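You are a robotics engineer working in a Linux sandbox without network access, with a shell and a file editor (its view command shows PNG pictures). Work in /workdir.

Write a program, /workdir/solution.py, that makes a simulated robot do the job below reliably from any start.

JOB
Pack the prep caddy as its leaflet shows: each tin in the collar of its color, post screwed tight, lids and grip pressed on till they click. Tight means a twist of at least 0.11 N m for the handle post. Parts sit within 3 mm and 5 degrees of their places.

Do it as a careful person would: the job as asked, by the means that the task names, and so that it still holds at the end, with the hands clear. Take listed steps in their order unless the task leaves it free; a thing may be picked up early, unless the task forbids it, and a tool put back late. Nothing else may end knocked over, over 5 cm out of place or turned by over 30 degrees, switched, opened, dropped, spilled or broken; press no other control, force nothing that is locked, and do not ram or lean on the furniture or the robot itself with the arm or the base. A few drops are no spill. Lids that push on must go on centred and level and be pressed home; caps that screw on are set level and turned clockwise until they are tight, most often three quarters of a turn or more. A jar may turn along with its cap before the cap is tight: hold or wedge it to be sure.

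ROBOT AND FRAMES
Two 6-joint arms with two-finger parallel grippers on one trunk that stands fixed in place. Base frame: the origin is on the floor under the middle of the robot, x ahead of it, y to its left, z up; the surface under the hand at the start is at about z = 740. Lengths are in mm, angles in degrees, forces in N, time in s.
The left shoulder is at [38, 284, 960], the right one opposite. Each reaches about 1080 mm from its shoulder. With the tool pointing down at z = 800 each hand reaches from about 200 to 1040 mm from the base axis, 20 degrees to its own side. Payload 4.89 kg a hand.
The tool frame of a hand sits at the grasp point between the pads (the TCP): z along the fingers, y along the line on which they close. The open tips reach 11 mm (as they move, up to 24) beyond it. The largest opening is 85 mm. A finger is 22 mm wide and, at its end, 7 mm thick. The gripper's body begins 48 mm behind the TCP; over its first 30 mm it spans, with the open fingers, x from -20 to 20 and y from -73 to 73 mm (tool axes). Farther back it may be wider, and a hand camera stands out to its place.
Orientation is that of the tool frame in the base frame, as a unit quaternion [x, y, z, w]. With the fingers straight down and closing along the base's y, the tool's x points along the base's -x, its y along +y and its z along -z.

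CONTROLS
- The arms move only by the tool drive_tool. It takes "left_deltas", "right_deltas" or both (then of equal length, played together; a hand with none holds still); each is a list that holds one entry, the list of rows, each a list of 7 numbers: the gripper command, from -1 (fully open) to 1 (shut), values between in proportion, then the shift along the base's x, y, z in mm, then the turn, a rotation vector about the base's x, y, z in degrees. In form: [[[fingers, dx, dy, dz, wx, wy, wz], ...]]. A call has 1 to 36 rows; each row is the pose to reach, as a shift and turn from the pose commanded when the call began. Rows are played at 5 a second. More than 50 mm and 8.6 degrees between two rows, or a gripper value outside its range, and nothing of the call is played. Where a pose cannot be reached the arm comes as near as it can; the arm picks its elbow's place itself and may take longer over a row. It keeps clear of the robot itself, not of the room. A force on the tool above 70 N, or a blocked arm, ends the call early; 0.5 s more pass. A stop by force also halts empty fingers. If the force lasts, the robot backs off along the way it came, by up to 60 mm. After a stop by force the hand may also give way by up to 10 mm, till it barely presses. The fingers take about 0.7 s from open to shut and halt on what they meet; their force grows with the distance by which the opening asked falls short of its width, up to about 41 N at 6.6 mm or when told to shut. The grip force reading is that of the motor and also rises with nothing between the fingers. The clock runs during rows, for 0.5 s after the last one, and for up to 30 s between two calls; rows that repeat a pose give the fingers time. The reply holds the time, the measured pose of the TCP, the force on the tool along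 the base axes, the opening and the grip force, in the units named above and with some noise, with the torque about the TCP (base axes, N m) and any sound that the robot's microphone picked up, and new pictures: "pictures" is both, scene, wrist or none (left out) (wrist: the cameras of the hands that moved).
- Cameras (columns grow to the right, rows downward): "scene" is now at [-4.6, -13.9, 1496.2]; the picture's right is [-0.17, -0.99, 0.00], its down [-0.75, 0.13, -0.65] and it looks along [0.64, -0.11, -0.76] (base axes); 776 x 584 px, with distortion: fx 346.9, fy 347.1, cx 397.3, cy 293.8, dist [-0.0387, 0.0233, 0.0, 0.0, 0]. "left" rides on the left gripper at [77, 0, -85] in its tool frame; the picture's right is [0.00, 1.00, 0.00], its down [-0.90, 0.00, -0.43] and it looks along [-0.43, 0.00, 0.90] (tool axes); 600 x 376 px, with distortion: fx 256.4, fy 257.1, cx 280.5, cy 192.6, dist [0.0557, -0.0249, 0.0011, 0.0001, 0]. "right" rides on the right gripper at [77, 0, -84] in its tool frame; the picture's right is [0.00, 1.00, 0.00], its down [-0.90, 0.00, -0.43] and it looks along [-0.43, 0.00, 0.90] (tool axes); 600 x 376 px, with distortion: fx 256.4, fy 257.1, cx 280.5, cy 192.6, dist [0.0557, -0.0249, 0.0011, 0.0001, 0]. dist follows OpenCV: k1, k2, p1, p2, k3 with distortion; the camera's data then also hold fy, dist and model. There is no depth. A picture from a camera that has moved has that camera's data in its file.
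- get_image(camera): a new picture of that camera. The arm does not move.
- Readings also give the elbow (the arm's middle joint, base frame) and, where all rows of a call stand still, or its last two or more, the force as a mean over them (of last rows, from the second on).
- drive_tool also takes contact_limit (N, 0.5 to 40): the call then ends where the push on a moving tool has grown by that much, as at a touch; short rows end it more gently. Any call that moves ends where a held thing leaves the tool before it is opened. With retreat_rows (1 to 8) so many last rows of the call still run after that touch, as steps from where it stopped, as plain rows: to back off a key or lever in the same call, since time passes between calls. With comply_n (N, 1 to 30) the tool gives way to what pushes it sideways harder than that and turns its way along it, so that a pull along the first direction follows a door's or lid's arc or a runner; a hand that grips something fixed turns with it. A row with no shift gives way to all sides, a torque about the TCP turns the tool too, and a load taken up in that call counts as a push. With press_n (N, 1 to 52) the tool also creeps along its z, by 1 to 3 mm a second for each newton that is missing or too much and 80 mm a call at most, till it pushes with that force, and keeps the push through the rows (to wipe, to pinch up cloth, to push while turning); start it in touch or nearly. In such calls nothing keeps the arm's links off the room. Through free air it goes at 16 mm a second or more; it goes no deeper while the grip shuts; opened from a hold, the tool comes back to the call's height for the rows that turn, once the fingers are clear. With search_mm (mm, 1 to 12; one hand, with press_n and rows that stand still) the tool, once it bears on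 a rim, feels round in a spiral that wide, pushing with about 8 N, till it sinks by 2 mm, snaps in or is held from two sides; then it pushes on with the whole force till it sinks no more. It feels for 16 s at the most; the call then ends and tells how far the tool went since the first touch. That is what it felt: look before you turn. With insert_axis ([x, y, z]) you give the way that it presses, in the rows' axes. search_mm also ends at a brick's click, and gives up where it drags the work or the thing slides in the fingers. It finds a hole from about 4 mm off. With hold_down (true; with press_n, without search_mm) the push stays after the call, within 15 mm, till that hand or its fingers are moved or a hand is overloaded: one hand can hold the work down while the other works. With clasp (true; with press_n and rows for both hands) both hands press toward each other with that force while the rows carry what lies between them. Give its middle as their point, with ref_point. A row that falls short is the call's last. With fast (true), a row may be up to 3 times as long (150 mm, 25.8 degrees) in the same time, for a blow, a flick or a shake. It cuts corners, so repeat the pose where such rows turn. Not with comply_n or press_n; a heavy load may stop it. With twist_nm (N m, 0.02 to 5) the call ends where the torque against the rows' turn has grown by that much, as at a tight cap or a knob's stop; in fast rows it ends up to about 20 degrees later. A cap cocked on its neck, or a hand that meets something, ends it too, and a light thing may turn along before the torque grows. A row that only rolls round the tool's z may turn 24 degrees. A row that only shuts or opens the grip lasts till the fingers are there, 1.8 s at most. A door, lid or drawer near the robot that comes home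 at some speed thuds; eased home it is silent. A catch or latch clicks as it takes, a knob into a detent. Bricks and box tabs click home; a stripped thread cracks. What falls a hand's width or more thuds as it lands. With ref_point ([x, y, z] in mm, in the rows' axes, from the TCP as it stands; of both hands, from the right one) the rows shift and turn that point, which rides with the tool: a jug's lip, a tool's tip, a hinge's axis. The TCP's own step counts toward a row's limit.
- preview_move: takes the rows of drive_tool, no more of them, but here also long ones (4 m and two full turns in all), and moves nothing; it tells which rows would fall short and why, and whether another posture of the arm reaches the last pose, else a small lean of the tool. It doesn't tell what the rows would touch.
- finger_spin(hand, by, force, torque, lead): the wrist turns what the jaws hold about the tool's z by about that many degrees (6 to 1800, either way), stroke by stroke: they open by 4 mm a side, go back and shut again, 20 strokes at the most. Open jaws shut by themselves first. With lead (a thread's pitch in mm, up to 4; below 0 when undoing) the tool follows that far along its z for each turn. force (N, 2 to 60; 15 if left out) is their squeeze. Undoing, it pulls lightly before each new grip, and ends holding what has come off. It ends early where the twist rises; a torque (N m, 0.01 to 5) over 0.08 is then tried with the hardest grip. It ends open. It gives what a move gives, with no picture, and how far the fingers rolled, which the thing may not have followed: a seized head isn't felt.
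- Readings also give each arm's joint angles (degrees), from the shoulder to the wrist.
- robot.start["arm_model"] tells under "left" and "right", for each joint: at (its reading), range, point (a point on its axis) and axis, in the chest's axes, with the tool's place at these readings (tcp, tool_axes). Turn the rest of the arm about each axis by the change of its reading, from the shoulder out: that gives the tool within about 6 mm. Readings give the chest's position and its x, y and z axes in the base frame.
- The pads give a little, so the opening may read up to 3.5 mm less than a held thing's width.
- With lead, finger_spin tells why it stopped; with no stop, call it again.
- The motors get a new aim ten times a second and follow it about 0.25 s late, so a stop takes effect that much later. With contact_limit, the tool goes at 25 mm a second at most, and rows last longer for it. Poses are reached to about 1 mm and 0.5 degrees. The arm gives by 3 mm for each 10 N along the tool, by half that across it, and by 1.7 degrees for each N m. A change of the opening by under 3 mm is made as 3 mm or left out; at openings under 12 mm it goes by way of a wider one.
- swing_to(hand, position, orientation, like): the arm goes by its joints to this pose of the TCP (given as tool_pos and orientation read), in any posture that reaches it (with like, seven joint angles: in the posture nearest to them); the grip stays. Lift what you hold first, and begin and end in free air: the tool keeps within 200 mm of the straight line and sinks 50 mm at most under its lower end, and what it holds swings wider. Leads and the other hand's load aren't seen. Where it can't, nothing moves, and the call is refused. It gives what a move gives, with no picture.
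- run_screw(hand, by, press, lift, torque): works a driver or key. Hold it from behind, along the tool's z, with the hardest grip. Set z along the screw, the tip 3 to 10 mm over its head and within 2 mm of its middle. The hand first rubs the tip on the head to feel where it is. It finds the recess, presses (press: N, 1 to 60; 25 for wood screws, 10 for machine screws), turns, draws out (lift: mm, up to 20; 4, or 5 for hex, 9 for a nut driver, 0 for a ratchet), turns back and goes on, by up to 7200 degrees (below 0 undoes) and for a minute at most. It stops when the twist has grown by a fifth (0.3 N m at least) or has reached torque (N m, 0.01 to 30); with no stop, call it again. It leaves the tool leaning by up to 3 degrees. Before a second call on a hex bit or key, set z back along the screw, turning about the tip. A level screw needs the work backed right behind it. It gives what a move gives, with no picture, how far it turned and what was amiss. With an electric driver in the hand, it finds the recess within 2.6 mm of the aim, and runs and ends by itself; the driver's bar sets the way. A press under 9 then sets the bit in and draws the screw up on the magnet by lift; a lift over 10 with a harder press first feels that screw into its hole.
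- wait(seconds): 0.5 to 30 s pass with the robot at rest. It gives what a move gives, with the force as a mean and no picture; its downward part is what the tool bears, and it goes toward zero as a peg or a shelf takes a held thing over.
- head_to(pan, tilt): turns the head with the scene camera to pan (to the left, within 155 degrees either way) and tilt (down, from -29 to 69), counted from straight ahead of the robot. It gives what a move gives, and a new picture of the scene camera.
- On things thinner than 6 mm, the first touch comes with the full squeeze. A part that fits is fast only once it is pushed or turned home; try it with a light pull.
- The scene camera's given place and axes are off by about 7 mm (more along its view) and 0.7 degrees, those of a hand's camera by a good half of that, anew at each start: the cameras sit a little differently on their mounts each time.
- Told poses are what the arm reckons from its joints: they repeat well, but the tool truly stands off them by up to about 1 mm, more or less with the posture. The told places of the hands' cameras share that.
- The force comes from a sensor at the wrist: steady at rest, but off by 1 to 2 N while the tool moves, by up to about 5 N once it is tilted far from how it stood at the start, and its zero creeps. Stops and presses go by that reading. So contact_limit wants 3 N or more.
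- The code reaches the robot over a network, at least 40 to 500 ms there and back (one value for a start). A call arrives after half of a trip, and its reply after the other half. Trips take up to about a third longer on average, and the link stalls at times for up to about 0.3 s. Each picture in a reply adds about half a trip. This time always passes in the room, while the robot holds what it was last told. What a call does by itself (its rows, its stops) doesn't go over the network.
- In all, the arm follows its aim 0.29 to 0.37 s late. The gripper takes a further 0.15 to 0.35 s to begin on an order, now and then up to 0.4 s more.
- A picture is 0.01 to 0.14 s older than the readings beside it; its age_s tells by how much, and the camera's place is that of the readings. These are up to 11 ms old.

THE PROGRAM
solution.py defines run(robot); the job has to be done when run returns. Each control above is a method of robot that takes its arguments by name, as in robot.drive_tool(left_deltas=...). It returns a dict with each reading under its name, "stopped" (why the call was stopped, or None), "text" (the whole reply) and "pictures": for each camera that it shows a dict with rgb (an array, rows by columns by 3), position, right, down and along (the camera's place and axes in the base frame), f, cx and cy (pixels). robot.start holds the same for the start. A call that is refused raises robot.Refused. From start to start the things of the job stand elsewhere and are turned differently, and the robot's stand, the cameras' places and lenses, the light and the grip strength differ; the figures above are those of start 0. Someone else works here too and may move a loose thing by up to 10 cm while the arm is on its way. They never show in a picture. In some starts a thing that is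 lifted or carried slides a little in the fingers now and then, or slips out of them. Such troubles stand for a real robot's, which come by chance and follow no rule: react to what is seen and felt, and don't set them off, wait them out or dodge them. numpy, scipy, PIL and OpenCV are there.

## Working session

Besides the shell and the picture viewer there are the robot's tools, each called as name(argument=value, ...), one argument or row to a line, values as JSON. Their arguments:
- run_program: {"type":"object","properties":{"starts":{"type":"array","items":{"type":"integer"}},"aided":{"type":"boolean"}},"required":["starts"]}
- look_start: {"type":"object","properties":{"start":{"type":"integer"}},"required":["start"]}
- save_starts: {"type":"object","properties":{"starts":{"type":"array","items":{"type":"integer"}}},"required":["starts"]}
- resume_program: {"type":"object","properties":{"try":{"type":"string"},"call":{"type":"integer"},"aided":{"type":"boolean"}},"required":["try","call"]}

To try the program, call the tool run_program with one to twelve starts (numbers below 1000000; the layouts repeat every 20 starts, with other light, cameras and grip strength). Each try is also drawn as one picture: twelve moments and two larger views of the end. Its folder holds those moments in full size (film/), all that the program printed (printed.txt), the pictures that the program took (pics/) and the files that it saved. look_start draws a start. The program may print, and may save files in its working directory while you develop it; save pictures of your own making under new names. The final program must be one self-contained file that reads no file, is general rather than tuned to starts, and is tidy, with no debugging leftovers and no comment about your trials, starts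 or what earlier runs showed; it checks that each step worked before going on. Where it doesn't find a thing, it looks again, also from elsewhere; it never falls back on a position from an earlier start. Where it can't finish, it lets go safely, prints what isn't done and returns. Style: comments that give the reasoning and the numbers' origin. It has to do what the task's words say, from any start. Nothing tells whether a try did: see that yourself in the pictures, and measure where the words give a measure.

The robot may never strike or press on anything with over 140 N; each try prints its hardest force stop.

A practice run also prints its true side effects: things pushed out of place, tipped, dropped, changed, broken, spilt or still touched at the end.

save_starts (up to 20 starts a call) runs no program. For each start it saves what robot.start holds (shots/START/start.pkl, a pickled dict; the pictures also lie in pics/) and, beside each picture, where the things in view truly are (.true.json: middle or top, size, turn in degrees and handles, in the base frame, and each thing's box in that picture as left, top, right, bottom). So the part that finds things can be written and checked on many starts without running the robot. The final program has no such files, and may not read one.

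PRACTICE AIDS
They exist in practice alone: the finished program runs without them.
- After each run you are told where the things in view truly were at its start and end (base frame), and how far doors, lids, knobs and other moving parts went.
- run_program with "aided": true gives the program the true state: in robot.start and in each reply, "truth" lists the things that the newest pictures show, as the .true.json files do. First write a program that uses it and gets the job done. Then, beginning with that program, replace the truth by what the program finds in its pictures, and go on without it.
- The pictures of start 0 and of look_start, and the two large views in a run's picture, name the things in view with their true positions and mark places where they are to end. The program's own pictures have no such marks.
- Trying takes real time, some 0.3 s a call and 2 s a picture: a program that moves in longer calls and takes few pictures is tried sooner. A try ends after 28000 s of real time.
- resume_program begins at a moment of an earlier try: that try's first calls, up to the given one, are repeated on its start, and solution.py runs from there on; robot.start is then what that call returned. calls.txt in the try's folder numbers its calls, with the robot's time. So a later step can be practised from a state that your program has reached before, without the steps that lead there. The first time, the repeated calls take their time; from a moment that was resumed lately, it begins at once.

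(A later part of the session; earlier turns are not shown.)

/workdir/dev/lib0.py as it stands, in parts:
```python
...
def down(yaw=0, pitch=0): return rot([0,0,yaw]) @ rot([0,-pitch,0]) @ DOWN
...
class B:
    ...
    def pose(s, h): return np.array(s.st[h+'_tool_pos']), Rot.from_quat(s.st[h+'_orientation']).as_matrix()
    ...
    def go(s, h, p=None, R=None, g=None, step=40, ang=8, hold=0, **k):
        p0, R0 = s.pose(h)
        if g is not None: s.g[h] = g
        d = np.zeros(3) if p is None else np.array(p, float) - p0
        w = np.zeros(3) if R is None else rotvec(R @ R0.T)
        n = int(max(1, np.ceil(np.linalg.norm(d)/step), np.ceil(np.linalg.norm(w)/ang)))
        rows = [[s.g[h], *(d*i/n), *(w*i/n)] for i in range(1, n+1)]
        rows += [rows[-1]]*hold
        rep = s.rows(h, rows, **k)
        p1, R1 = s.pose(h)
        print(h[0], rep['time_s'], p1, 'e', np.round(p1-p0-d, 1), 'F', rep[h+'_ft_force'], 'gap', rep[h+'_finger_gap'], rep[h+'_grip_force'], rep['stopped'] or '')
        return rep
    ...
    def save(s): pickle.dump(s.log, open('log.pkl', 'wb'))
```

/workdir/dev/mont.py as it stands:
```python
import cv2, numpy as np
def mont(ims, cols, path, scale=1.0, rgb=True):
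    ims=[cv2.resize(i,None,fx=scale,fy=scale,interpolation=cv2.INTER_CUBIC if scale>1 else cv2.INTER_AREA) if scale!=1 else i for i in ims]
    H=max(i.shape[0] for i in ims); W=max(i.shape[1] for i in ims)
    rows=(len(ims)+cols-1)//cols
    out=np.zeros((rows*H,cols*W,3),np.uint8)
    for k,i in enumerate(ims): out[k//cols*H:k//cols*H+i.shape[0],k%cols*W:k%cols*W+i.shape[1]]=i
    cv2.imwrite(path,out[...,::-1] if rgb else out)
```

```bash
cd /workdir && python3 - <<'E'
import re
t=open('runs/003_start0/printed.txt').read()
t=re.sub(r"'(left|right)_mean force: \[[^\]]*\]',? ?","",t)
t=re.sub(r'"(left|right) joints allow[^"]*",? ?',"",t)
out=[]
for l in t.split('\n'):
    if l.strip()=='>> [] []': continue
    m=re.match(r'[lr] [\d.]+ \[(.*?)\] e \[(.*?)\] F \[(.*?)\] gap ([\d.]+) ([\d.]+) (.*)',l)
    if m:
        e=max(abs(float(x)) for x in m[2].split()); F=max(abs(float(x)) for x in m[3].split(','))
        if e<1.2 and F<2.5 and not m[6].strip(): continue
    out.append(re.sub(' +',' ',l)[:330])
print('\n'.join(out[:-9]))
E
sed -n 1,26p runs/003_start0/printed.txt | grep -v '>>'
```

```text
TIN 0 0
l 14.4 [557.4 -45.2 809.8] e [0. 0.3 4.8] F [0.2, -0.1, 0.5] gap 48.1 40.8 stopped in row 7 (left hand): the force on the tool changed by as much as was asked; the commanded pose now lies on the row's line, as far along as the tool got
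 >> ["stopped in row 7 (left hand): the force on the tool changed by as much as was asked; the commanded pose now lies on the row's line, as far along as the tool got"] ['stopped in row 7 (left hand)']
TIN 1 1.2
l 30.8 [ 603.9 -108.8 820.3] e [-0.3 -0.5 15.3] F [0.2, 0.2, -0.3] gap 47.6 40.6 stopped in row 5 (left hand): the force on the tool changed by as much as was asked; the commanded pose now lies on the row's line, as far along as the tool got
 >> ["stopped in row 5 (left hand): the force on the tool changed by as much as was asked; the commanded pose now lies on the row's line, as far along as the tool got"] ['stopped in row 5 (left hand)']
 >> ['the left tool went since the first touch: [-0.3, 0.3, -11.5]', 'stopped in row 5 (left hand): it sank and bears again, or is held from two sides; the commanded pose is now the measured one'] ['the left tool went since the first touch', 'stopped in row 5 (left hand)']
[ 603.5 -108.2 808.8] [0.0, 0.0, 1.5] 33.9
TIN 2 2
l 51.3 [678.7 -84.8 820.5] e [-0. -0.5 15.5] F [0.0, 0.9, -0.3] gap 48.1 41.0 stopped in row 5 (left hand): the force on the tool changed by as much as was asked; the commanded pose now lies on the row's line, as far along as the tool got
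 >> ["stopped in row 5 (left hand): the force on the tool changed by as much as was asked; the commanded pose now lies on the row's line, as far along as the tool got"] ['stopped in row 5 (left hand)']
 >> ['the left tool went since the first touch: [-0.2, 1.1, -11.6]', 'stopped in row 5 (left hand): it sank and bears again, or is held from two sides; the commanded pose is now the measured one'] ['the left tool went since the first touch', 'stopped in row 5 (left hand)']
[678.2 -83.5 808.5] [0.5, -0.3, 1.6] 54.6
TIN 3 3
l 72.4 [680.3 -7. 822.2] e [ 0.6 -0.3 17.2] F [0.5, -0.5, 1.3] gap 47.6 39.0 stopped in row 4 (left hand): the force on the tool changed by as much as was asked; the commanded pose now lies on the row's line, as far along as the tool got
 >> ["stopped in row 4 (left hand): the force on the tool changed by as much as was asked; the commanded pose now lies on the row's line, as far along as the tool got"] ['stopped in row 4 (left hand)']
 >> ['the left tool went since the first touch: [-2.5, -0.1, -13.1]', 'stopped in row 5 (left hand): it sank and bears again, or is held from two sides; the commanded pose is now the measured one'] ['the left tool went since the first touch', 'stopped in row 5 (left hand)']
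[677.5 -7.1 808.9] [-0.5, -0.7, 1.1] 77.0
TIN 4 0
l 93.5 [602.7 17.2 809.6] e [-0.3 -0.1 4.6] F [1.2, -0.3, 0.3] gap 48.1 40.5 stopped in row 8 (left hand): the force on the tool changed by as much as was asked; the commanded pose now lies on the row's line, as far along as the tool got
 >> ["stopped in row 8 (left hand): the force on the tool changed by as much as was asked; the commanded pose now lies on the row's line, as far along as the tool got"] ['stopped in row 8 (left hand)']
LID 0 0
r 106.1 [ 623.4 -280.6 771.3] e [ 0.1 -0.1 6.3] F [0.1, 0.2, 0.4] gap 60.3 0.1 stopped in row 7 (right hand): the force on the tool changed by as much as was asked; the commanded pose now lies on the row's line, as far along as the tool got
 >> ["stopped in row 7 (right hand): the force on the tool changed by as much as was asked; the commanded pose now lies on the row's line, as far along as the tool got"] ['stopped in row 7 (right hand)']
r 114.4 [557.6 -46.7 845.5] e [ 0.2 -1.2 0.5] F [-0.2, -0.2, 0.1] gap 54.3 40.7 
r 118.2 [557.6 -45.2 830.1] e [ 0.2 0.3 10.1] F [0.3, -0.2, 0.9] gap 54.3 40.6 stopped in row 10 (right hand): the force on the tool changed by as much as was asked; the commanded pose now lies on the row's line, as far along as the tool got
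 >> ["stopped in row 10 (right hand): the force on the tool changed by as much as was asked; the commanded pose now lies on the row's line, as far along as the tool got"] ['stopped in row 10 (right hand)']
[557.7 -45.1 829.9] [-0.3, -0.5, 4.6]
[558. -45.6 829.8] [-0.2, 0.3, 8.9]
 >> ['heard: snap'] ['heard']
[557.7 -45.1 828.9] [-1.8, -1.4, 11.7]
[557.9 -45. 828.9] [-3.0, -1.8, 16.7]
[558. -44.8 828.8] [-1.6, -2.5, 20.3]
[558.2 -45.1 827.6] [-1.5, -0.7, 22.6]
[558.3 -45. 826. ] [-2.0, -0.7, 22.7]
[558.8 -45. 823.9] [-1.7, -0.6, 22.8]
[559. -44.9 821.3] [-1.2, -0.5, 21.7]
[559.2 -44.9 819.8] [0.7, -0.9, 21.9]
[559.1 -44.8 817.5] [-1.0, -0.4, 21.6]
[559.1 -45. 816.3] [0.7, -0.4, 21.9]
r 135.2 [557.5 -45.2 816.3] e [ -1.6 -0.2 -10. ] F [2.8, 0.3, 0.4] gap 54.1 39.0 
LID 1 2
r 147.3 [ 671.1 -365.3 771.6] e [ 0.1 -0.3 6.6] F [0.1, -0.5, 0.8] gap 60.1 0.2 stopped in row 6 (right hand): the force on the tool changed by as much as was asked; the commanded pose now lies on the row's line, as far along as the tool got
 >> ["stopped in row 6 (right hand): the force on the tool changed by as much as was asked; the commanded pose now lies on the row's line, as far along as the tool got"] ['stopped in row 6 (right hand)']
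r 160.0 [ 605.3 -108.6 830.2] e [ 0.3 -0.3 10.2] F [-0.7, -0.1, 1.7] gap 54.1 40.3 stopped in row 10 (right hand): the force on the tool changed by as much as was asked; the commanded pose now lies on the row's line, as far along as the tool got
 >> ["stopped in row 10 (right hand): the force on the tool changed by as much as was asked; the commanded pose now lies on the row's line, as far along as the tool got"] ['stopped in row 10 (right hand)']
 >> ['the right tool went since the first touch: [-0.8, -0.2, -27.6]', 'heard: snap', 'stopped in row 5 (right hand): it sank and bears again, or is held from two sides; the commanded pose is now the measured one'] ['the right tool went since the first touch', 'heard', 'stopped in row 5 (right hand)']
[ 604.4 -108.5 801.9] [-1.2, -1.1, 2.9] 172.5
r 173.7 [ 603.1 -108.6 811. ] e [-1.3 -0.1 -0.9] F [0.1, -0.1, -1.2] gap 52.8 35.0 
POST
r 191.0 [623.2 -45.2 858.7] e [-0.1 0.3 8.7] F [0.7, -0.4, -0.2] gap 22.9 40.8 stopped in row 9 (right hand): the force on the tool changed by as much as was asked; the commanded pose now lies on the row's line, as far along as the tool got
 >> ["stopped in row 9 (right hand): the force on the tool changed by as much as was asked; the commanded pose now lies on the row's line, as far along as the tool got"] ['stopped in row 9 (right hand)']
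 >> ['fingers rolled: 1030.0', 'strokes: 7'] ['fingers rolled', 'strokes']
[623.8 -45.6 854.8] None [-0.2, -0.2, 0.1] [0.01, -0.03, 0.0] 34.8 255.4 [22.0, 33.6, 0.0, 90.1, 124.0, 89.6, 152.3]
 >> ['fingers rolled: 410.0', 'strokes: 5', 'stopped: the twist at the wrist rose to the torque asked for'] ['fingers rolled', 'strokes']
[623.6 -45.7 854.5] the twist at the wrist rose to the torque asked for [-0.2, -0.1, -0.3] [0.01, -0.03, 0.01] 34.8 301.9 [22.1, 33.9, 0.0, 89.6, 123.2, 89.9, -29.5]
GRIP
r 322.1 [623.4 -45.4 897.7] e [0. 0.1 7.7] F [-0.5, -0.3, 1.3] gap 37.7 40.6 stopped in row 12 (right hand): the force on the tool changed by as much as was asked; the commanded pose now lies on the row's line, as far along as the tool got
 >> ["stopped in row 12 (right hand): the force on the tool changed by as much as was asked; the commanded pose now lies on the row's line, as far along as the tool got"] ['stopped in row 12 (right hand)']
[623.4 -45.3 897.5] [-0.8, -0.1, 4.3]
[623.5 -45.2 897.3] [-1.6, -0.7, 8.7]
 >> ['heard: snap'] ['heard']
[622.8 -45.4 896.3] [-4.1, -1.7, 11.9]
[622.8 -45.3 896.3] [-3.1, -1.7, 15.5]
[622.9 -45.3 896.3] [-3.9, -2.1, 19.8]
[623. -45.3 896.2] [-4.5, -2.7, 23.9]
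[623. -45.2 896.2] [-5.7, -3.0, 28.0]
[623.4 -45.2 895.1] [-6.0, -3.2, 29.7]
TIN 0 0
l 1.9 [542.1 222.5 860.6] e [-0.3  0.   0.6] F [0.7, -0.1, 0.4] gap 85.3 0.1 
l 3.2 [542.4 222.5 792.2] e [ 0.   0.  -0.8] F [-0.3, 0.0, 0.7] gap 85.3 0.0 
l 4.1 [542.6 222.4 793.6] e [ 0.2 -0.1  0.6] F [0.4, 0.4, 0.6] gap 85.3 0.0 
l 6.2 [542.6 222.4 793.7] e [0.  0.  0.1] F [0.7, 0.4, 0.7] gap 48.1 40.4 
l 7.6 [542.4 222.7 879.6] e [ 0.   0.2 -0.4] F [-0.1, 0.0, -0.9] gap 48.1 41.0 
l 9.9 [557.7 -46.1 879.7] e [ 0.4 -0.6 -0.3] F [0.1, 1.4, -0.6] gap 48.1 41.1 
l 11.0 [557.  -44.9 826.5] e [-0.4  0.6  0.5] F [0.1, -0.9, -0.9] gap 48.1 40.7 
l 11.9 [557.8 -45.9 825.8] e [ 0.4 -0.4 -0.2] F [0.5, -0.6, -1.0] gap 48.1 40.3 
l 14.4 [557.4 -45.2 809.8] e [0.  0.3 4.8] F [0.2, -0.1, 0.5] gap 48.1 40.8 stopped in row 7 (left hand): the force on the tool changed by as much as was asked; the commanded pose now lies on the row's line, as far along as the tool got
l 15.9 [557.4 -45.2 809.8] e [0. 0. 0.] F [0.0, -0.4, 0.0] gap 60.8 0.1 
l 17.0 [556.9 -45.1 879.6] e [-0.5  0.4 -0.4] F [0.6, -0.2, -0.3] gap 60.8 0.1 
TIN 1 1.2
l 19.0 [649.5 116.7 860.4] e [0.2 0.2 0.4] F [-0.1, -0.7, 0.4] gap 85.3 0.1 
```

```bash
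cd /workdir
python3 -c "
import pickle,sys,numpy as np; sys.path.insert(0,'dev')
from mont import mont
L=pickle.load(open('runs/003_start0/log.pkl','rb'))
print([(i,p['tag']) for i,p in enumerate(L)][24:])
mont([L[i]['rgb'][:,50:520] for i in [17,22,24,27,31,34,37,41,44]],3,'pics/a.png',1)
"
```

```text
[(24, 'after'), (25, 'pre'), (26, 'held'), (27, 'over'), (28, 'in'), (29, 'after'), (30, 'pre'), (31, 'held'), (32, 'over'), (33, 'in'), (34, 'after'), (35, 'pre'), (36, 'held'), (37, 'over'), (38, 'in'), (39, 'spun'), (40, 'spun'), (41, 'after'), (42, 'pre'), (43, 'held'), (44, 'over'), (45, 'after'), (46, 'end')]
```

View /workdir/pics/a.png

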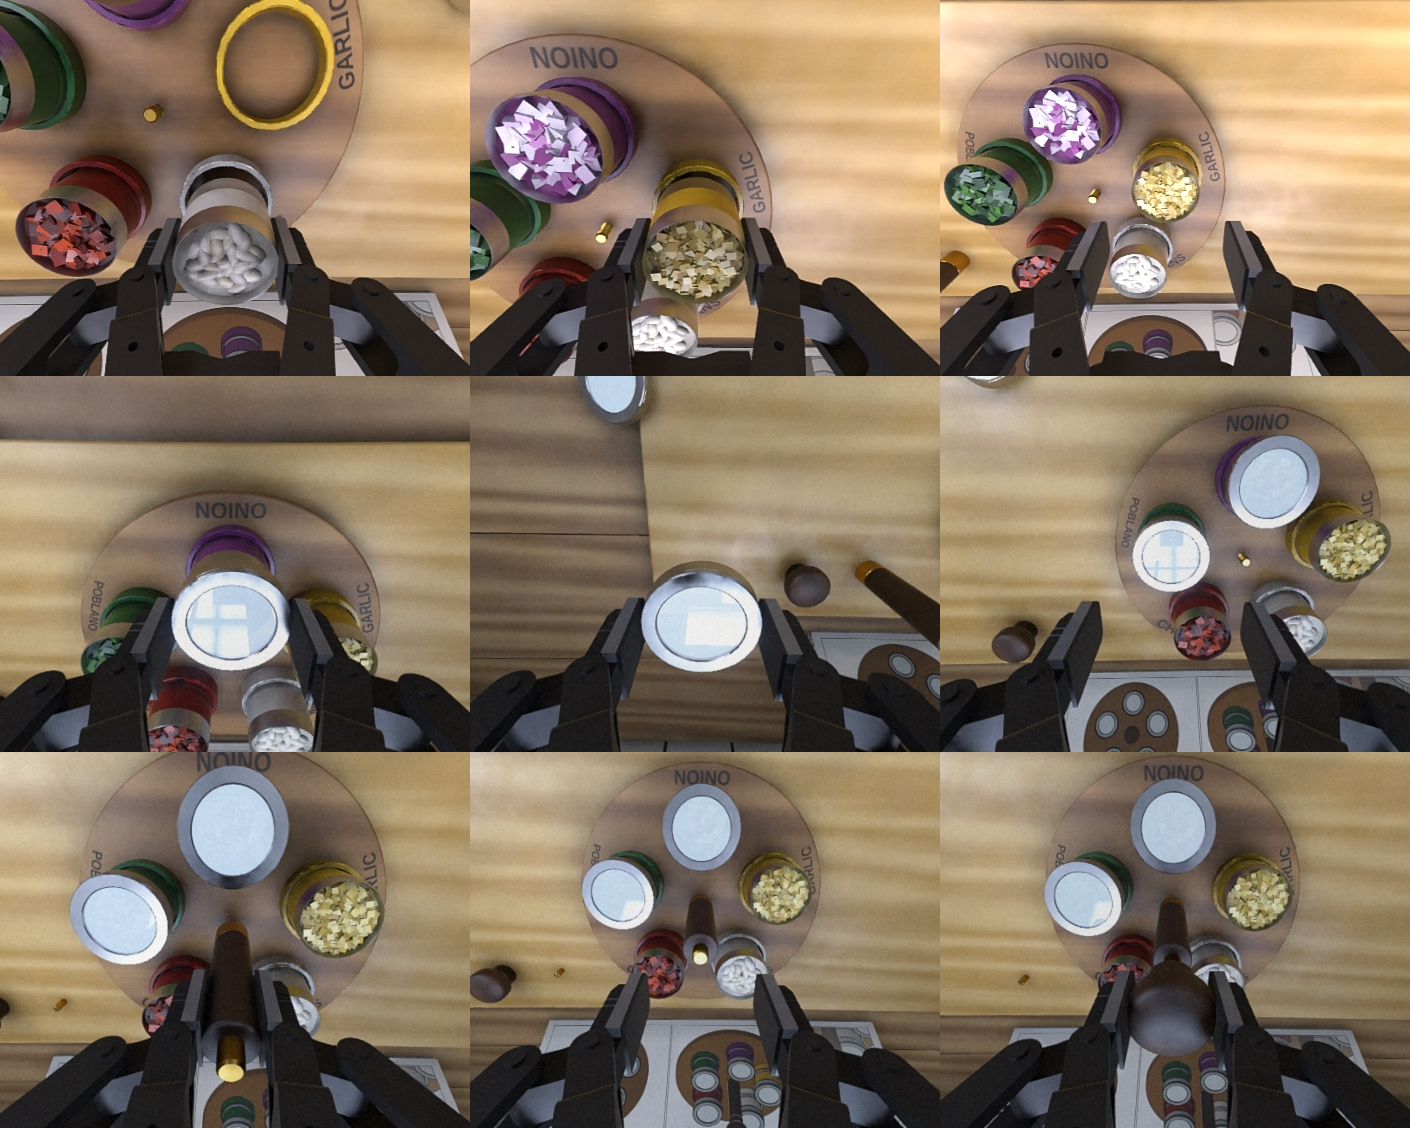

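```bash
cd /workdir && cat > dev/p1_base.py <<'E'
"""Pack the prep caddy in the order of its leaflet: tins, lids, post, grip.

Every part is round, so a pose is a middle point and an axis. Poses come from
fitting the parts' outlines to the edges in the hand cameras' pictures, once
these cameras have been calibrated on the caddy's collars. A part is looked at
again just before it is gripped, measured in the fingers just before it is
fitted, and checked where it sits. Units: mm, degrees, N.
"""
from dataclasses import dataclass

import cv2
import numpy as np
from scipy.ndimage import gaussian_filter1d, map_coordinates, maximum_filter
from scipy.spatial.transform import Rotation

# ---------------------------------------------------------------- geometry

UP = np.array([0.0, 0.0, 1.0])
FINGERS_DOWN = np.diag([-1.0, 1.0, -1.0])

# The table's height is given with the job. All other sizes are those of the
# kit, as measured in calibrated close-ups.
TABLE_Z = 740.0
BOARD_Z = TABLE_Z + 12.0
BOARD_HALF = np.array([140.0, 370.0])
PLATE_Z = BOARD_Z + 16.0
PLATE_RADIUS = 114.0
COLLAR_HEIGHT = 12.0
COLLAR_INNER, COLLAR_OUTER = 24.9, 28.4
COLLAR_CIRCLE = 66.0
STUD_HEIGHT = 14.0
# The collars, counter-clockwise from above, as the leaflet draws them.
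COLOURS = ("purple", "green", "red", "white", "yellow")


def unit(v):
    v = np.asarray(v, float)
    return v / np.maximum(np.linalg.norm(v, axis=-1, keepdims=True), 1e-9)


def turn(vector):
    return Rotation.from_rotvec(np.asarray(vector, float), degrees=True).as_matrix()


def turn_vector(matrix):
    return Rotation.from_matrix(matrix).as_rotvec(degrees=True)


def angle_between(a, b):
    return float(np.degrees(np.arccos(np.clip(unit(a) @ unit(b), -1.0, 1.0))))


def heading(degrees):
    """Level unit vector(s) at these angles from the base's x."""
    a = np.radians(degrees)
    return np.stack([np.cos(a), np.sin(a), np.zeros_like(a)], -1)


def across(axis):
    """Two unit vectors that make a right-handed frame with the axis."""
    first = unit(np.cross([0.0, 1.0, 0.0] if abs(axis[1]) < 0.9 else UP, axis))
    return first, np.cross(axis, first)


def swing(a, b):
    """The shortest rotation that takes direction a to direction b."""
    pivot = np.cross(a, b)
    if np.linalg.norm(pivot) < 1e-6:
        pivot = across(a)[0]
    return turn(unit(pivot) * angle_between(a, b))


def downward(yaw=0.0, pitch=0.0):
    """Tool axes with the fingers down, tipped ahead by pitch, turned by yaw."""
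    return turn([0, 0, yaw]) @ turn([0, -pitch, 0]) @ FINGERS_DOWN


def at_height(point, z):
    return np.array([point[0], point[1], z], float)


def level_distance(a, b):
    return float(np.hypot(a[0] - b[0], a[1] - b[1]))


E
cat > dev/p2_view.py <<'E'
# ---------------------------------------------------------------- pictures

class Camera:
    """What is learnt about a camera: its true seat and its colour cast."""

    def __init__(self):
        self.seat = np.zeros(6)   # shift and turn from the told pose, own axes
        self.cast = np.zeros(2)


class View:
    """One picture with its geometry and the maps that the searches use."""

    def __init__(self, picture, camera, tool=None):
        self.camera = camera
        self.tool = tool          # (TCP, axes, finger gap) for a hand camera
        self.rgb = np.asarray(picture["rgb"])
        self.told_position = np.asarray(picture["position"], float)
        self.told_axes = np.column_stack([picture[k] for k in ("right", "down", "along")])
        self.focal = np.array([picture["f"], picture.get("fy", picture["f"])])
        self.centre = np.array([picture["cx"], picture["cy"]])
        self.dist = np.asarray(picture.get("dist", np.zeros(5)), float)
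        # Log brightness and two log colour ratios: exposure and colour cast
        # only add constants to these, so their edges don't depend on either.
        log = np.log(cv2.GaussianBlur(self.rgb.astype(np.float32), (0, 0), 0.7) + 12)
        self.tones = np.dstack([0.5 * log.mean(2), log[..., 0] - log[..., 1],
                                log[..., 2] - log[..., 1]])
        self.clear = np.ones(self.rgb.shape[:2], np.uint8)

    @property
    def position(self):
        return self.told_position + self.told_axes @ self.camera.seat[:3]

    def project(self, points):
        q = (points - self.position) @ (self.told_axes @ turn(self.camera.seat[3:]))
        depth = np.maximum(q[..., 2], 1.0)
        x, y = q[..., 0] / depth, q[..., 1] / depth
        k1, k2, p1, p2, k3 = self.dist
        # Beyond the picture's corners the lens polynomial would fold back.
        r2 = np.minimum(x * x + y * y, 2.5)
        gain = 1 + r2 * (k1 + r2 * (k2 + r2 * k3))
        xc, yc = np.clip(x, -2, 2), np.clip(y, -2, 2)
        bent = np.stack([x * gain + 2 * p1 * xc * yc + p2 * (r2 + 2 * xc * xc),
                         y * gain + 2 * p2 * xc * yc + p1 * (r2 + 2 * yc * yc)], -1)
        return bent * self.focal + self.centre

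    def shows(self, pixels):
        return sample(self.clear, pixels, cv2.INTER_NEAREST) > 0


def sample(image, pixels, method=cv2.INTER_LINEAR):
    """The image's values at a list or a grid of pixel places."""
    grid = np.clip(pixels, -9999, 9999).astype(np.float32)
    if grid.size == 0:
        return np.zeros(grid.shape[:-1] + image.shape[2:], image.dtype)
    values = cv2.remap(image, grid.reshape(len(grid), -1, 2), None, method,
                       borderMode=cv2.BORDER_REPLICATE)
    return values.reshape(grid.shape[:-1] + image.shape[2:])


def level_grid(middle, half_x, half_y, step):
    x, y = np.meshgrid(np.arange(-half_x, half_x + 1, step),
                       np.arange(-half_y, half_y + 1, step), indexing="ij")
    return np.stack([x, y, np.zeros_like(x)], -1) + np.asarray(middle, float)


# Which way each collar's colour lies from the plate's wood, in the two ratios.
COLLAR_HUES = unit([(0.15, 1.0), (-1.0, 0.0), (1.0, 0.1), (-0.7, 0.7), (0.0, -1.0)])


def collar_maps(view, grid, step):
    """For each colour, how much each grid point looks like its collar's middle."""
    span = np.arange(-40, 41, step)
    radius = np.hypot(*np.meshgrid(span, span))
    ring = (abs(radius - 26.5) < 3.5).astype(np.float32)
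    beside = ((abs(radius - 26.5) > 7) & (abs(radius - 26.5) < 13)).astype(np.float32)
    pixels = view.project(grid)
    contrast = cv2.filter2D(sample(view.tones[..., 1:], pixels), -1,
                            ring / ring.sum() - beside / beside.sum())
    contrast *= view.shows(pixels)[..., None]
    off_hue = abs(contrast @ (COLLAR_HUES[:, ::-1] * [1, -1]).T)
    return np.moveaxis(np.maximum(contrast @ COLLAR_HUES.T - 0.5 * off_hue, 0), -1, 0)


def spot_caddy(view):
    """Middle, turn and strength of the best ring of five collars in a picture."""
    step = 2.5
    grid = level_grid([700, 0, PLATE_Z + COLLAR_HEIGHT / 2], 400, 500, step)
    # Roots, so that five fair matches outweigh one strong one.
    maps = [np.sqrt(maximum_filter(m, 3)) for m in collar_maps(view, grid, step)]
    best = (None, 0.0, 0.0)
    for yaw in range(0, 360, 4):
        shifts = np.round(heading(yaw + 72.0 * np.arange(5)) * COLLAR_CIRCLE / step)
        total = sum(np.roll(m, -s[:2].astype(int), (0, 1)) for m, s in zip(maps, shifts)) / 5
        peak = np.unravel_index(total.argmax(), total.shape)
        if total[peak] > best[2]:
            best = (at_height(grid[peak], PLATE_Z), float(yaw), float(total[peak]))
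    return best


E
cat dev/p1_base.py dev/p2_view.py > dev/core.py; python3 -c "
import sys,pickle,time; sys.path.insert(0,'dev')
from core import *
for s in range(20):
    d=pickle.load(open(f'shots/{s}/start.pkl','rb')); t=time.time()
    print(s,[(r[0][:2].tolist(),r[1],round(r[2],2)) for r in (spot_caddy(View(d['pictures'][c],Camera())) for c in ('scene','left','right'))],round(time.time()-t,1))
"
```

```text
0 [([617.5, -37.5], 180.0, 0.44), ([617.5, -40.0], 180.0, 0.6), ([622.5, -40.0], 180.0, 0.66)] 0.5
1 [([745.0, 2.5], 180.0, 0.38), ([722.5, 5.0], 180.0, 0.45), ([720.0, 0.0], 180.0, 0.58)] 0.4
2 [([772.5, -87.5], 180.0, 0.48), ([770.0, -102.5], 180.0, 0.63), ([780.0, -95.0], 180.0, 0.54)] 0.4
3 [([625.0, -32.5], 184.0, 0.47), ([615.0, -40.0], 180.0, 0.62), ([620.0, -47.5], 180.0, 0.65)] 0.4
4 [([775.0, 50.0], 180.0, 0.44), ([770.0, 57.5], 180.0, 0.62), ([775.0, 60.0], 180.0, 0.5)] 0.4
5 [([620.0, 12.5], 180.0, 0.48), ([622.5, 17.5], 180.0, 0.61), ([617.5, 10.0], 180.0, 0.6)] 0.4
6 [([680.0, -50.0], 180.0, 0.43), ([672.5, -47.5], 180.0, 0.57), ([672.5, -47.5], 180.0, 0.56)] 0.3
7 [([630.0, -10.0], 180.0, 0.46), ([630.0, 15.0], 180.0, 0.59), ([620.0, 2.5], 180.0, 0.64)] 0.3
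8 [([705.0, 12.5], 180.0, 0.51), ([675.0, 5.0], 180.0, 0.62), ([672.5, -5.0], 180.0, 0.67)] 0.3
9 [([630.0, -30.0], 180.0, 0.46), ([620.0, -45.0], 180.0, 0.58), ([622.5, -47.5], 180.0, 0.65)] 0.3
10 [([615.0, 60.0], 180.0, 0.48), ([617.5, 55.0], 180.0, 0.52), ([620.0, 52.5], 180.0, 0.58)] 0.3
11 [([630.0, -40.0], 180.0, 0.49), ([625.0, -52.5], 184.0, 0.45), ([625.0, -45.0], 180.0, 0.65)] 0.3
12 [([720.0, 12.5], 180.0, 0.47), ([717.5, 7.5], 180.0, 0.62), ([722.5, 5.0], 180.0, 0.65)] 0.3
13 [([630.0, 10.0], 180.0, 0.38), ([620.0, 10.0], 180.0, 0.63), ([627.5, 0.0], 180.0, 0.62)] 0.3
14 [([780.0, -47.5], 180.0, 0.48), ([775.0, -42.5], 180.0, 0.61), ([772.5, -42.5], 180.0, 0.63)] 0.3
15 [([732.5, 7.5], 180.0, 0.43), ([722.5, 10.0], 180.0, 0.64), ([720.0, 0.0], 180.0, 0.64)] 0.3
16 [([777.5, 65.0], 180.0, 0.43), ([767.5, 55.0], 180.0, 0.48), ([777.5, 55.0], 180.0, 0.63)] 0.3
17 [([677.5, 57.5], 180.0, 0.46), ([670.0, 60.0], 180.0, 0.6), ([675.0, 52.5], 180.0, 0.57)] 0.3
18 [([787.5, -37.5], 180.0, 0.4), ([777.5, -50.0], 180.0, 0.55), ([770.0, -50.0], 180.0, 0.34)] 0.3
19 [([730.0, -52.5], 180.0, 0.46), ([712.5, -50.0], 180.0, 0.44), ([715.0, -47.5], 180.0, 0.5)] 0.3
```

```bash
cd /workdir && cat > dev/e3.py <<'E'
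def run(robot):
    import builtins
    b = B(robot)
    C=max((spot_caddy(View(robot.start['pictures'][c],Camera())) for c in ('left','right')),key=lambda r:r[2])[0]
    def look(h,dx,dy,z,yaw,pitch,tag):
        r=b.go(h,[C[0]+dx,C[1]+dy,z],down(yaw,pitch),hold=2,pictures='wrist')
        p=dict(r['pictures'][h]); p.update(tag=tag,cam=h,truth=r.get('truth'),gap=r[h+'_finger_gap']); p['tcp'],p['R']=b.pose(h); b.log.append(p)
    for h,s in (('left',1),('right',-1)): b.go(h,[480,C[1]+s*330,1000],down())
    for h,s in (('right',-1),('left',1)):
        for v in [(0,0,930,0,0),(0,0,885,80,0),(0,0,885,-80,0),(0,0,825,0,0),(-40,0,840,0,25),(30,0,860,0,-20)]: look(h,*v,'cal')
        b.go(h,[C[0],C[1],950],down())
        for dx,dy in [(140,190),(0,190),(-140,190),(-140,360),(0,360),(140,360)]: look(h,dx,s*dy,950,0,0,'survey')
        b.go(h,[480,C[1]+s*330,1000],down())
    b.save()
E
cat dev/p1_base.py dev/p2_view.py dev/lib0.py dev/e3.py | sed "s/^        print(h\[0\], /        if abs(p1-p0-d).max()>2: print(h[0], /" > solution.py
```

```text
(no output)
```

run_program(
  starts=[22,23,25,29,31,32,34,36],
  aided=true,
)

```text
start 22: the program ran to its end; ended at 81 s after 30 calls; force stops 0; side effects: none; picture: runs/004_start22/film.png
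truly, at the start (base frame, mm): tin of diced onion middle [831.0, 242.0, 775.0], turned 124.0 degrees; tin of diced poblano middle [864.0, 95.0, 775.0], turned 89.0 degrees; tin of diced chile middle [754.0, 215.0, 775.0], turned 97.0 degrees; tin of white beans middle [964.0, 184.0, 763.0], turned -81.0 degrees; tin of minced garlic middle [703.0, 75.0, 775.0], turned -90.0 degrees; window lid middle [626.0, -264.0, 756.0], turned 69.0 degrees; window lid middle [750.0, -336.0, 758.0], turned -164.0 degrees; window lid middle [658.0, -437.0, 758.0], turned -78.0 degrees; window lid middle [896.0, -468.0, 754.0], turned 147.0 degrees; window lid middle [886.0, -370.0, 758.0], turned 40.0 degrees; handle post middle [858.0, -255.0, 806.0], turned -90.0 degrees; ball grip middle [776.0, -264.0, 769.0], turned -68.0 degrees; prep caddy middle [773.0, -95.0, 767.0], turned -90.0 degrees; bamboo prep board middle [773.0, -95.0, 752.0], turned -90.0 degrees
truly, at the end (base frame, mm): tin of diced onion middle [831.0, 242.0, 775.0], turned 124.0 degrees; tin of diced poblano middle [864.0, 95.0, 775.0], turned 89.0 degrees; tin of diced chile middle [754.0, 215.0, 775.0], turned 97.0 degrees; tin of white beans middle [964.0, 184.0, 763.0], turned -81.0 degrees; tin of minced garlic middle [703.0, 75.0, 775.0], turned -90.0 degrees; window lid middle [626.0, -264.0, 756.0], turned 69.0 degrees; window lid middle [750.0, -336.0, 758.0], turned -164.0 degrees; window lid middle [658.0, -437.0, 758.0], turned -78.0 degrees; window lid middle [896.0, -468.0, 754.0], turned 147.0 degrees; window lid middle [886.0, -370.0, 758.0], turned 40.0 degrees; handle post middle [858.0, -255.0, 806.0], turned -90.0 degrees; ball grip middle [776.0, -264.0, 769.0], turned -68.0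 degrees
l 63.0 [782.  -96.7 854.4] e [-20.5   0.8  -5.6] F [-1.2, -0.2, 1.1] gap 85.2 0.1 
l 66.5 [869.7  38.1 949.2] e [-42.8 -54.4  -0.8] F [-0.7, -1.1, 1.1] gap 85.2 0.1

start 23: the program ran to its end; ended at 77 s after 30 calls; force stops 0; side effects: none; picture: runs/004_start23/film.png
truly, at the start (base frame, mm): tin of diced onion middle [576.0, 347.0, 769.0], turned -89.0 degrees; tin of diced poblano middle [690.0, 146.0, 775.0], turned -77.0 degrees; tin of diced chile middle [687.0, 344.0, 769.0], turned -24.0 degrees; tin of white beans middle [720.0, 222.0, 775.0], turned 31.0 degrees; tin of minced garlic middle [569.0, 159.0, 775.0], turned -73.0 degrees; window lid middle [521.0, -200.0, 758.0], turned -178.0 degrees; window lid middle [489.0, -377.0, 758.0], turned -92.0 degrees; window lid middle [774.0, -361.0, 754.0], turned -63.0 degrees; window lid middle [630.0, -303.0, 758.0], turned 117.0 degrees; window lid middle [692.0, -383.0, 758.0], turned -176.0 degrees; handle post middle [708.0, -205.0, 806.0], turned -90.0 degrees; ball grip middle [653.0, -202.0, 769.0], turned 34.0 degrees; caddy leaflet middle [881.0, -89.0, 873.0], turned -91.0 degrees; prep caddy middle [623.0, -45.0, 767.0], turned -90.0 degrees; bamboo prep board middle [623.0, -45.0, 752.0], turned -90.0 degrees
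truly, at the end (base frame, mm): tin of diced onion middle [576.0, 347.0, 769.0], turned -89.0 degrees; tin of diced poblano middle [690.0, 146.0, 775.0], turned -77.0 degrees; tin of diced chile middle [687.0, 344.0, 769.0], turned -24.0 degrees; tin of white beans middle [720.0, 222.0, 775.0], turned 31.0 degrees; tin of minced garlic middle [569.0, 159.0, 775.0], turned -73.0 degrees; window lid middle [521.0, -200.0, 758.0], turned -178.0 degrees; window lid middle [489.0, -377.0, 758.0], turned -92.0 degrees; window lid middle [774.0, -361.0, 754.0], turned -63.0 degrees; window lid middle [630.0, -303.0, 758.0], turned 117.0 degrees; window lid middle [692.0, -383.0, 758.0], turned -176.0 degrees; handle post middle [708.0, -205.0, 806.0], turned -90.0 degrees; ball grip middle [653.0, -202.0, 769.0], turned 34.0 degrees; prep caddy middle [623.0, -45.0, 767.0], turned -90.0 degrees; bamboo prep board middle [623.0, -45.0, 752.0], turned -90.0 degrees

start 25: the program ran to its end; ended at 91 s after 30 calls; force stops 0; side effects: none; picture: runs/004_start25/film.png
truly, at the start (base frame, mm): tin of diced onion middle [604.0, 309.0, 775.0], turned -82.0 degrees; tin of diced poblano middle [656.0, 178.0, 775.0], turned -89.0 degrees; tin of diced chile middle [435.0, 229.0, 763.0], turned 88.0 degrees; tin of white beans middle [717.0, 275.0, 775.0], turned 36.0 degrees; tin of minced garlic middle [570.0, 200.0, 775.0], turned 160.0 degrees; window lid middle [630.0, -323.0, 758.0], turned -56.0 degrees; window lid middle [514.0, -238.0, 758.0], turned -14.0 degrees; window lid middle [705.0, -227.0, 758.0], turned -138.0 degrees; window lid middle [521.0, -343.0, 758.0], turned -76.0 degrees; window lid middle [708.0, -305.0, 758.0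], turned -90.0 degrees; handle post middle [708.0, -155.0, 806.0], turned -90.0 degrees; ball grip middle [575.0, -162.0, 769.0], turned -153.0 degrees; prep caddy middle [623.0, 5.0, 767.0], turned -90.0 degrees; bamboo prep board middle [623.0, 5.0, 752.0], turned -90.0 degrees; caddy leaflet middle [868.0, 5.0, 873.0], turned -90.0 degrees
truly, at the end (base frame, mm): tin of diced onion middle [604.0, 309.0, 775.0], turned -82.0 degrees; tin of diced poblano middle [656.0, 178.0, 775.0], turned -89.0 degrees; tin of diced chile middle [435.0, 229.0, 763.0], turned 88.0 degrees; tin of white beans middle [717.0, 275.0, 775.0], turned 36.0 degrees; tin of minced garlic middle [570.0, 200.0, 775.0], turned 160.0 degrees; window lid middle [630.0, -323.0, 758.0], turned -56.0 degrees; window lid middle [514.0, -238.0, 758.0], turned -14.0 degrees; window lid middle [705.0, -227.0, 758.0], turned -138.0 degrees; window lid middle [521.0, -343.0, 758.0], turned -76.0 degrees; window lid middle [708.0, -305.0, 758.0], turned -90.0 degrees; handle post middle [708.0, -155.0, 806.0], turned -90.0 degrees; ball grip middle [575.0, -162.0, 769.0], turned -153.0 degrees; prep caddy middle [623.0, 5.0, 767.0], turned -90.0 degrees; bamboo prep board middle [623.0, 5.0, 752.0], turned -90.0 degrees

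start 29: the program ran to its end; ended at 86 s after 30 calls; force stops 0; side effects: none; picture: runs/004_start29/film.png
truly, at the start (base frame, mm): tin of diced onion middle [502.0, 274.0, 775.0], turned -180.0 degrees; tin of diced poblano middle [716.0, 157.0, 775.0], turned 36.0 degrees; tin of diced chile middle [633.0, 347.0, 769.0], turned 134.0 degrees; tin of white beans middle [813.0, 315.0, 764.0], turned -96.0 degrees; tin of minced garlic middle [553.0, 125.0, 775.0], turned -90.0 degrees; window lid middle [492.0, -397.0, 756.0], turned 102.0 degrees; window lid middle [499.0, -261.0, 758.0], turned 145.0 degrees; window lid middle [623.0, -280.0, 758.0], turned -90.0 degrees; window lid middle [618.0, -370.0, 758.0], turned -90.0 degrees; window lid middle [707.0, -388.0, 758.0], turned -139.0 degrees; handle post middle [708.0, -205.0, 806.0], turned -90.0 degrees; ball grip middle [713.0, -270.0, 769.0], turned -90.0 degrees; prep caddy middle [623.0, -45.0, 767.0], turned -90.0 degrees; bamboo prep board middle [623.0, -45.0, 752.0], turned -90.0 degrees; caddy leaflet middle [877.0, 18.0, 873.0], turned -92.0 degrees
truly, at the end (base frame, mm): tin of diced onion middle [502.0, 274.0, 775.0], turned -180.0 degrees; tin of diced poblano middle [716.0, 157.0, 775.0], turned 36.0 degrees; tin of diced chile middle [633.0, 347.0, 769.0], turned 134.0 degrees; tin of white beans middle [813.0, 315.0, 764.0], turned -96.0 degrees; tin of minced garlic middle [553.0, 125.0, 775.0], turned -90.0 degrees; window lid middle [492.0, -397.0, 756.0], turned 102.0 degrees; window lid middle [499.0, -261.0, 758.0], turned 145.0 degrees; window lid middle [623.0, -280.0, 758.0], turned -90.0 degrees; window lid middle [618.0, -370.0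, 758.0], turned -90.0 degrees; window lid middle [707.0, -388.0, 758.0], turned -139.0 degrees; handle post middle [708.0, -205.0, 806.0], turned -90.0 degrees; ball grip middle [713.0, -270.0, 769.0], turned -90.0 degrees; prep caddy middle [623.0, -45.0, 767.0], turned -90.0 degrees; bamboo prep board middle [623.0, -45.0, 752.0], turned -90.0 degrees

start 31: the program ran to its end; ended at 77 s after 30 calls; force stops 0; side effects: none; picture: runs/004_start31/film.png
truly, at the start (base frame, mm): tin of diced onion middle [577.0, 284.0, 775.0], turned 125.0 degrees; tin of diced poblano middle [650.0, 119.0, 775.0], turned 50.0 degrees; tin of diced chile middle [531.0, 207.0, 775.0], turned -102.0 degrees; tin of white beans middle [436.0, 286.0, 763.0], turned -86.0 degrees; tin of minced garlic middle [553.0, 125.0, 775.0], turned -90.0 degrees; window lid middle [492.0, -210.0, 758.0], turned -171.0 degrees; window lid middle [623.0, -295.0, 758.0], turned 118.0 degrees; window lid middle [539.0, -399.0, 758.0], turned -15.0 degrees; window lid middle [656.0, -408.0, 758.0], turned 78.0 degrees; window lid middle [744.0, -353.0, 758.0], turned -7.0 degrees; handle post middle [708.0, -205.0, 806.0], turned -90.0 degrees; ball grip middle [713.0, -270.0, 769.0], turned -90.0 degrees; prep caddy middle [623.0, -45.0, 767.0], turned -90.0 degrees; bamboo prep board middle [623.0, -45.0, 752.0], turned -90.0 degrees
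truly, at the end (base frame, mm): tin of diced onion middle [577.0, 284.0, 775.0], turned 125.0 degrees; tin of diced poblano middle [650.0, 119.0, 775.0], turned 50.0 degrees; tin of diced chile middle [531.0, 207.0, 775.0], turned -102.0 degrees; tin of white beans middle [436.0, 286.0, 763.0], turned -86.0 degrees; tin of minced garlic middle [553.0, 125.0, 775.0], turned -90.0 degrees; window lid middle [492.0, -210.0, 758.0], turned -171.0 degrees; window lid middle [623.0, -295.0, 758.0], turned 118.0 degrees; window lid middle [539.0, -399.0, 758.0], turned -15.0 degrees; window lid middle [656.0, -408.0, 758.0], turned 78.0 degrees; window lid middle [744.0, -353.0, 758.0], turned -7.0 degrees; handle post middle [708.0, -205.0, 806.0], turned -90.0 degrees; ball grip middle [713.0, -270.0, 769.0], turned -90.0 degrees; prep caddy middle [623.0, -45.0, 767.0], turned -90.0 degrees; bamboo prep board middle [623.0, -45.0, 752.0], turned -90.0 degrees

start 32: the program ran to its end; ended at 78 s after 30 calls; force stops 0; side effects: none; picture: runs/004_start32/film.png
truly, at the start (base frame, mm): tin of diced onion middle [881.0, 266.0, 769.0], turned 47.0 degrees; tin of diced poblano middle [814.0, 188.0, 775.0], turned -178.0 degrees; tin of diced chile middle [723.0, 245.0, 775.0], turned -90.0 degrees; tin of white beans middle [828.0, 425.0, 763.0], turned -180.0 degrees; tin of minced garlic middle [700.0, 165.0, 775.0], turned -45.0 degrees; window lid middle [638.0, -165.0, 758.0], turned -90.0 degrees; window lid middle [580.0, -240.0, 757.0], turned -23.0 degrees; window lid middle [843.0, -263.0, 758.0], turned 58.0 degrees; window lid middle [686.0, -339.0, 758.0], turned -13.0 degrees; window lid middle [838.0, -343.0, 758.0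], turned 2.0 degrees; handle post middle [808.0, -155.0, 806.0], turned -90.0 degrees; ball grip middle [717.0, -152.0, 769.0], turned 61.0 degrees; prep caddy middle [723.0, 5.0, 767.0], turned -90.0 degrees; bamboo prep board middle [723.0, 5.0, 752.0], turned -90.0 degrees
truly, at the end (base frame, mm): tin of diced onion middle [881.0, 266.0, 769.0], turned 47.0 degrees; tin of diced poblano middle [814.0, 188.0, 775.0], turned -178.0 degrees; tin of diced chile middle [723.0, 245.0, 775.0], turned -90.0 degrees; tin of white beans middle [828.0, 425.0, 763.0], turned -180.0 degrees; tin of minced garlic middle [700.0, 165.0, 775.0], turned -45.0 degrees; window lid middle [638.0, -165.0, 758.0], turned -90.0 degrees; window lid middle [580.0, -240.0, 757.0], turned -23.0 degrees; window lid middle [843.0, -263.0, 758.0], turned 58.0 degrees; window lid middle [686.0, -339.0, 758.0], turned -13.0 degrees; window lid middle [838.0, -343.0, 758.0], turned 2.0 degrees; handle post middle [808.0, -155.0, 806.0], turned -90.0 degrees; ball grip middle [717.0, -152.0, 769.0], turned 61.0 degrees

start 34: the program ran to its end; ended at 97 s after 30 calls; force stops 0; side effects: none; picture: runs/004_start34/film.png
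truly, at the start (base frame, mm): tin of diced onion middle [738.0, 269.0, 775.0], turned -98.0 degrees; tin of diced poblano middle [840.0, 173.0, 775.0], turned -65.0 degrees; tin of diced chile middle [615.0, 325.0, 770.0], turned 132.0 degrees; tin of white beans middle [849.0, 281.0, 775.0], turned -93.0 degrees; tin of minced garlic middle [703.0, 125.0, 775.0], turned -90.0 degrees; window lid middle [688.0, -215.0, 758.0], turned -90.0 degrees; window lid middle [665.0, -295.0, 758.0], turned -160.0 degrees; window lid middle [662.0, -386.0, 758.0], turned -140.0 degrees; window lid middle [755.0, -428.0, 754.0], turned -21.0 degrees; window lid middle [909.0, -406.0, 754.0], turned -125.0 degrees; handle post middle [858.0, -205.0, 806.0], turned -90.0 degrees; ball grip middle [783.0, -243.0, 769.0], turned 4.0 degrees; prep caddy middle [773.0, -45.0, 767.0], turned -90.0 degrees; bamboo prep board middle [773.0, -45.0, 752.0], turned -90.0 degrees
truly, at the end (base frame, mm): tin of diced onion middle [738.0, 269.0, 775.0], turned -98.0 degrees; tin of diced poblano middle [840.0, 173.0, 775.0], turned -65.0 degrees; tin of diced chile middle [615.0, 325.0, 770.0], turned 132.0 degrees; tin of white beans middle [849.0, 281.0, 775.0], turned -93.0 degrees; tin of minced garlic middle [703.0, 125.0, 775.0], turned -90.0 degrees; window lid middle [688.0, -215.0, 758.0], turned -90.0 degrees; window lid middle [665.0, -295.0, 758.0], turned -160.0 degrees; window lid middle [662.0, -386.0, 758.0], turned -140.0 degrees; window lid middle [755.0, -428.0, 754.0], turned -21.0 degrees; window lid middle [909.0, -406.0, 754.0], turned -125.0 degrees; handle post middle [858.0, -205.0, 806.0], turned -90.0 degrees; ball grip middle [783.0, -243.0, 769.0],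 turned 4.0 degrees
l 73.1 [790.8 -42.5 857.4] e [-11.7   0.   -2.6] F [0.4, 1.2, 0.1] gap 85.2 0.2

start 36: the program ran to its end; ended at 86 s after 30 calls; force stops 0; side effects: none; picture: runs/004_start36/film.png
truly, at the start (base frame, mm): tin of diced onion middle [890.0, 397.0, 775.0], turned -53.0 degrees; tin of diced poblano middle [838.0, 278.0, 775.0], turned -62.0 degrees; tin of diced chile middle [613.0, 366.0, 769.0], turned -28.0 degrees; tin of white beans middle [784.0, 405.0, 775.0], turned -67.0 degrees; tin of minced garlic middle [703.0, 225.0, 775.0], turned -90.0 degrees; window lid middle [656.0, -152.0, 758.0], turned -90.0 degrees; window lid middle [688.0, -269.0, 758.0], turned -37.0 degrees; window lid middle [761.0, -179.0, 758.0], turned -172.0 degrees; window lid middle [867.0, -187.0, 758.0], turned 31.0 degrees; window lid middle [921.0, -297.0, 754.0], turned 60.0 degrees; handle post middle [858.0, -105.0, 806.0], turned -90.0 degrees; ball grip middle [807.0, -98.0, 769.0], turned 31.0 degrees; prep caddy middle [773.0, 55.0, 767.0], turned -90.0 degrees; bamboo prep board middle [773.0, 55.0, 752.0], turned -90.0 degrees
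truly, at the end (base frame, mm): tin of diced onion middle [890.0, 397.0, 775.0], turned -53.0 degrees; tin of diced poblano middle [838.0, 278.0, 775.0], turned -62.0 degrees; tin of diced chile middle [613.0, 366.0, 769.0], turned -28.0 degrees; tin of white beans middle [784.0, 405.0, 775.0], turned -67.0 degrees; tin of minced garlic middle [703.0, 225.0, 775.0], turned -90.0 degrees; window lid middle [656.0, -152.0, 758.0], turned -90.0 degrees; window lid middle [688.0, -269.0, 758.0], turned -37.0 degrees; window lid middle [761.0, -179.0, 758.0], turned -172.0 degrees; window lid middle [867.0, -187.0, 758.0], turned 31.0 degrees; window lid middle [921.0, -297.0, 754.0], turned 60.0 degrees; handle post middle [858.0, -105.0, 806.0], turned -90.0 degrees; ball grip middle [807.0, -98.0, 769.0], turned 31.0 degrees
r 25.2 [789.8  56.4 855.1] e [-15.2  -1.1  -4.9] F [1.8, 0.4, 0.4] gap 85.2 0.1 
r 29.2 [ 901.6 -116.9  950.1] e [-13.4  15.6   0.1] F [0.7, -0.1, 0.2] gap 85.2 0.1
```

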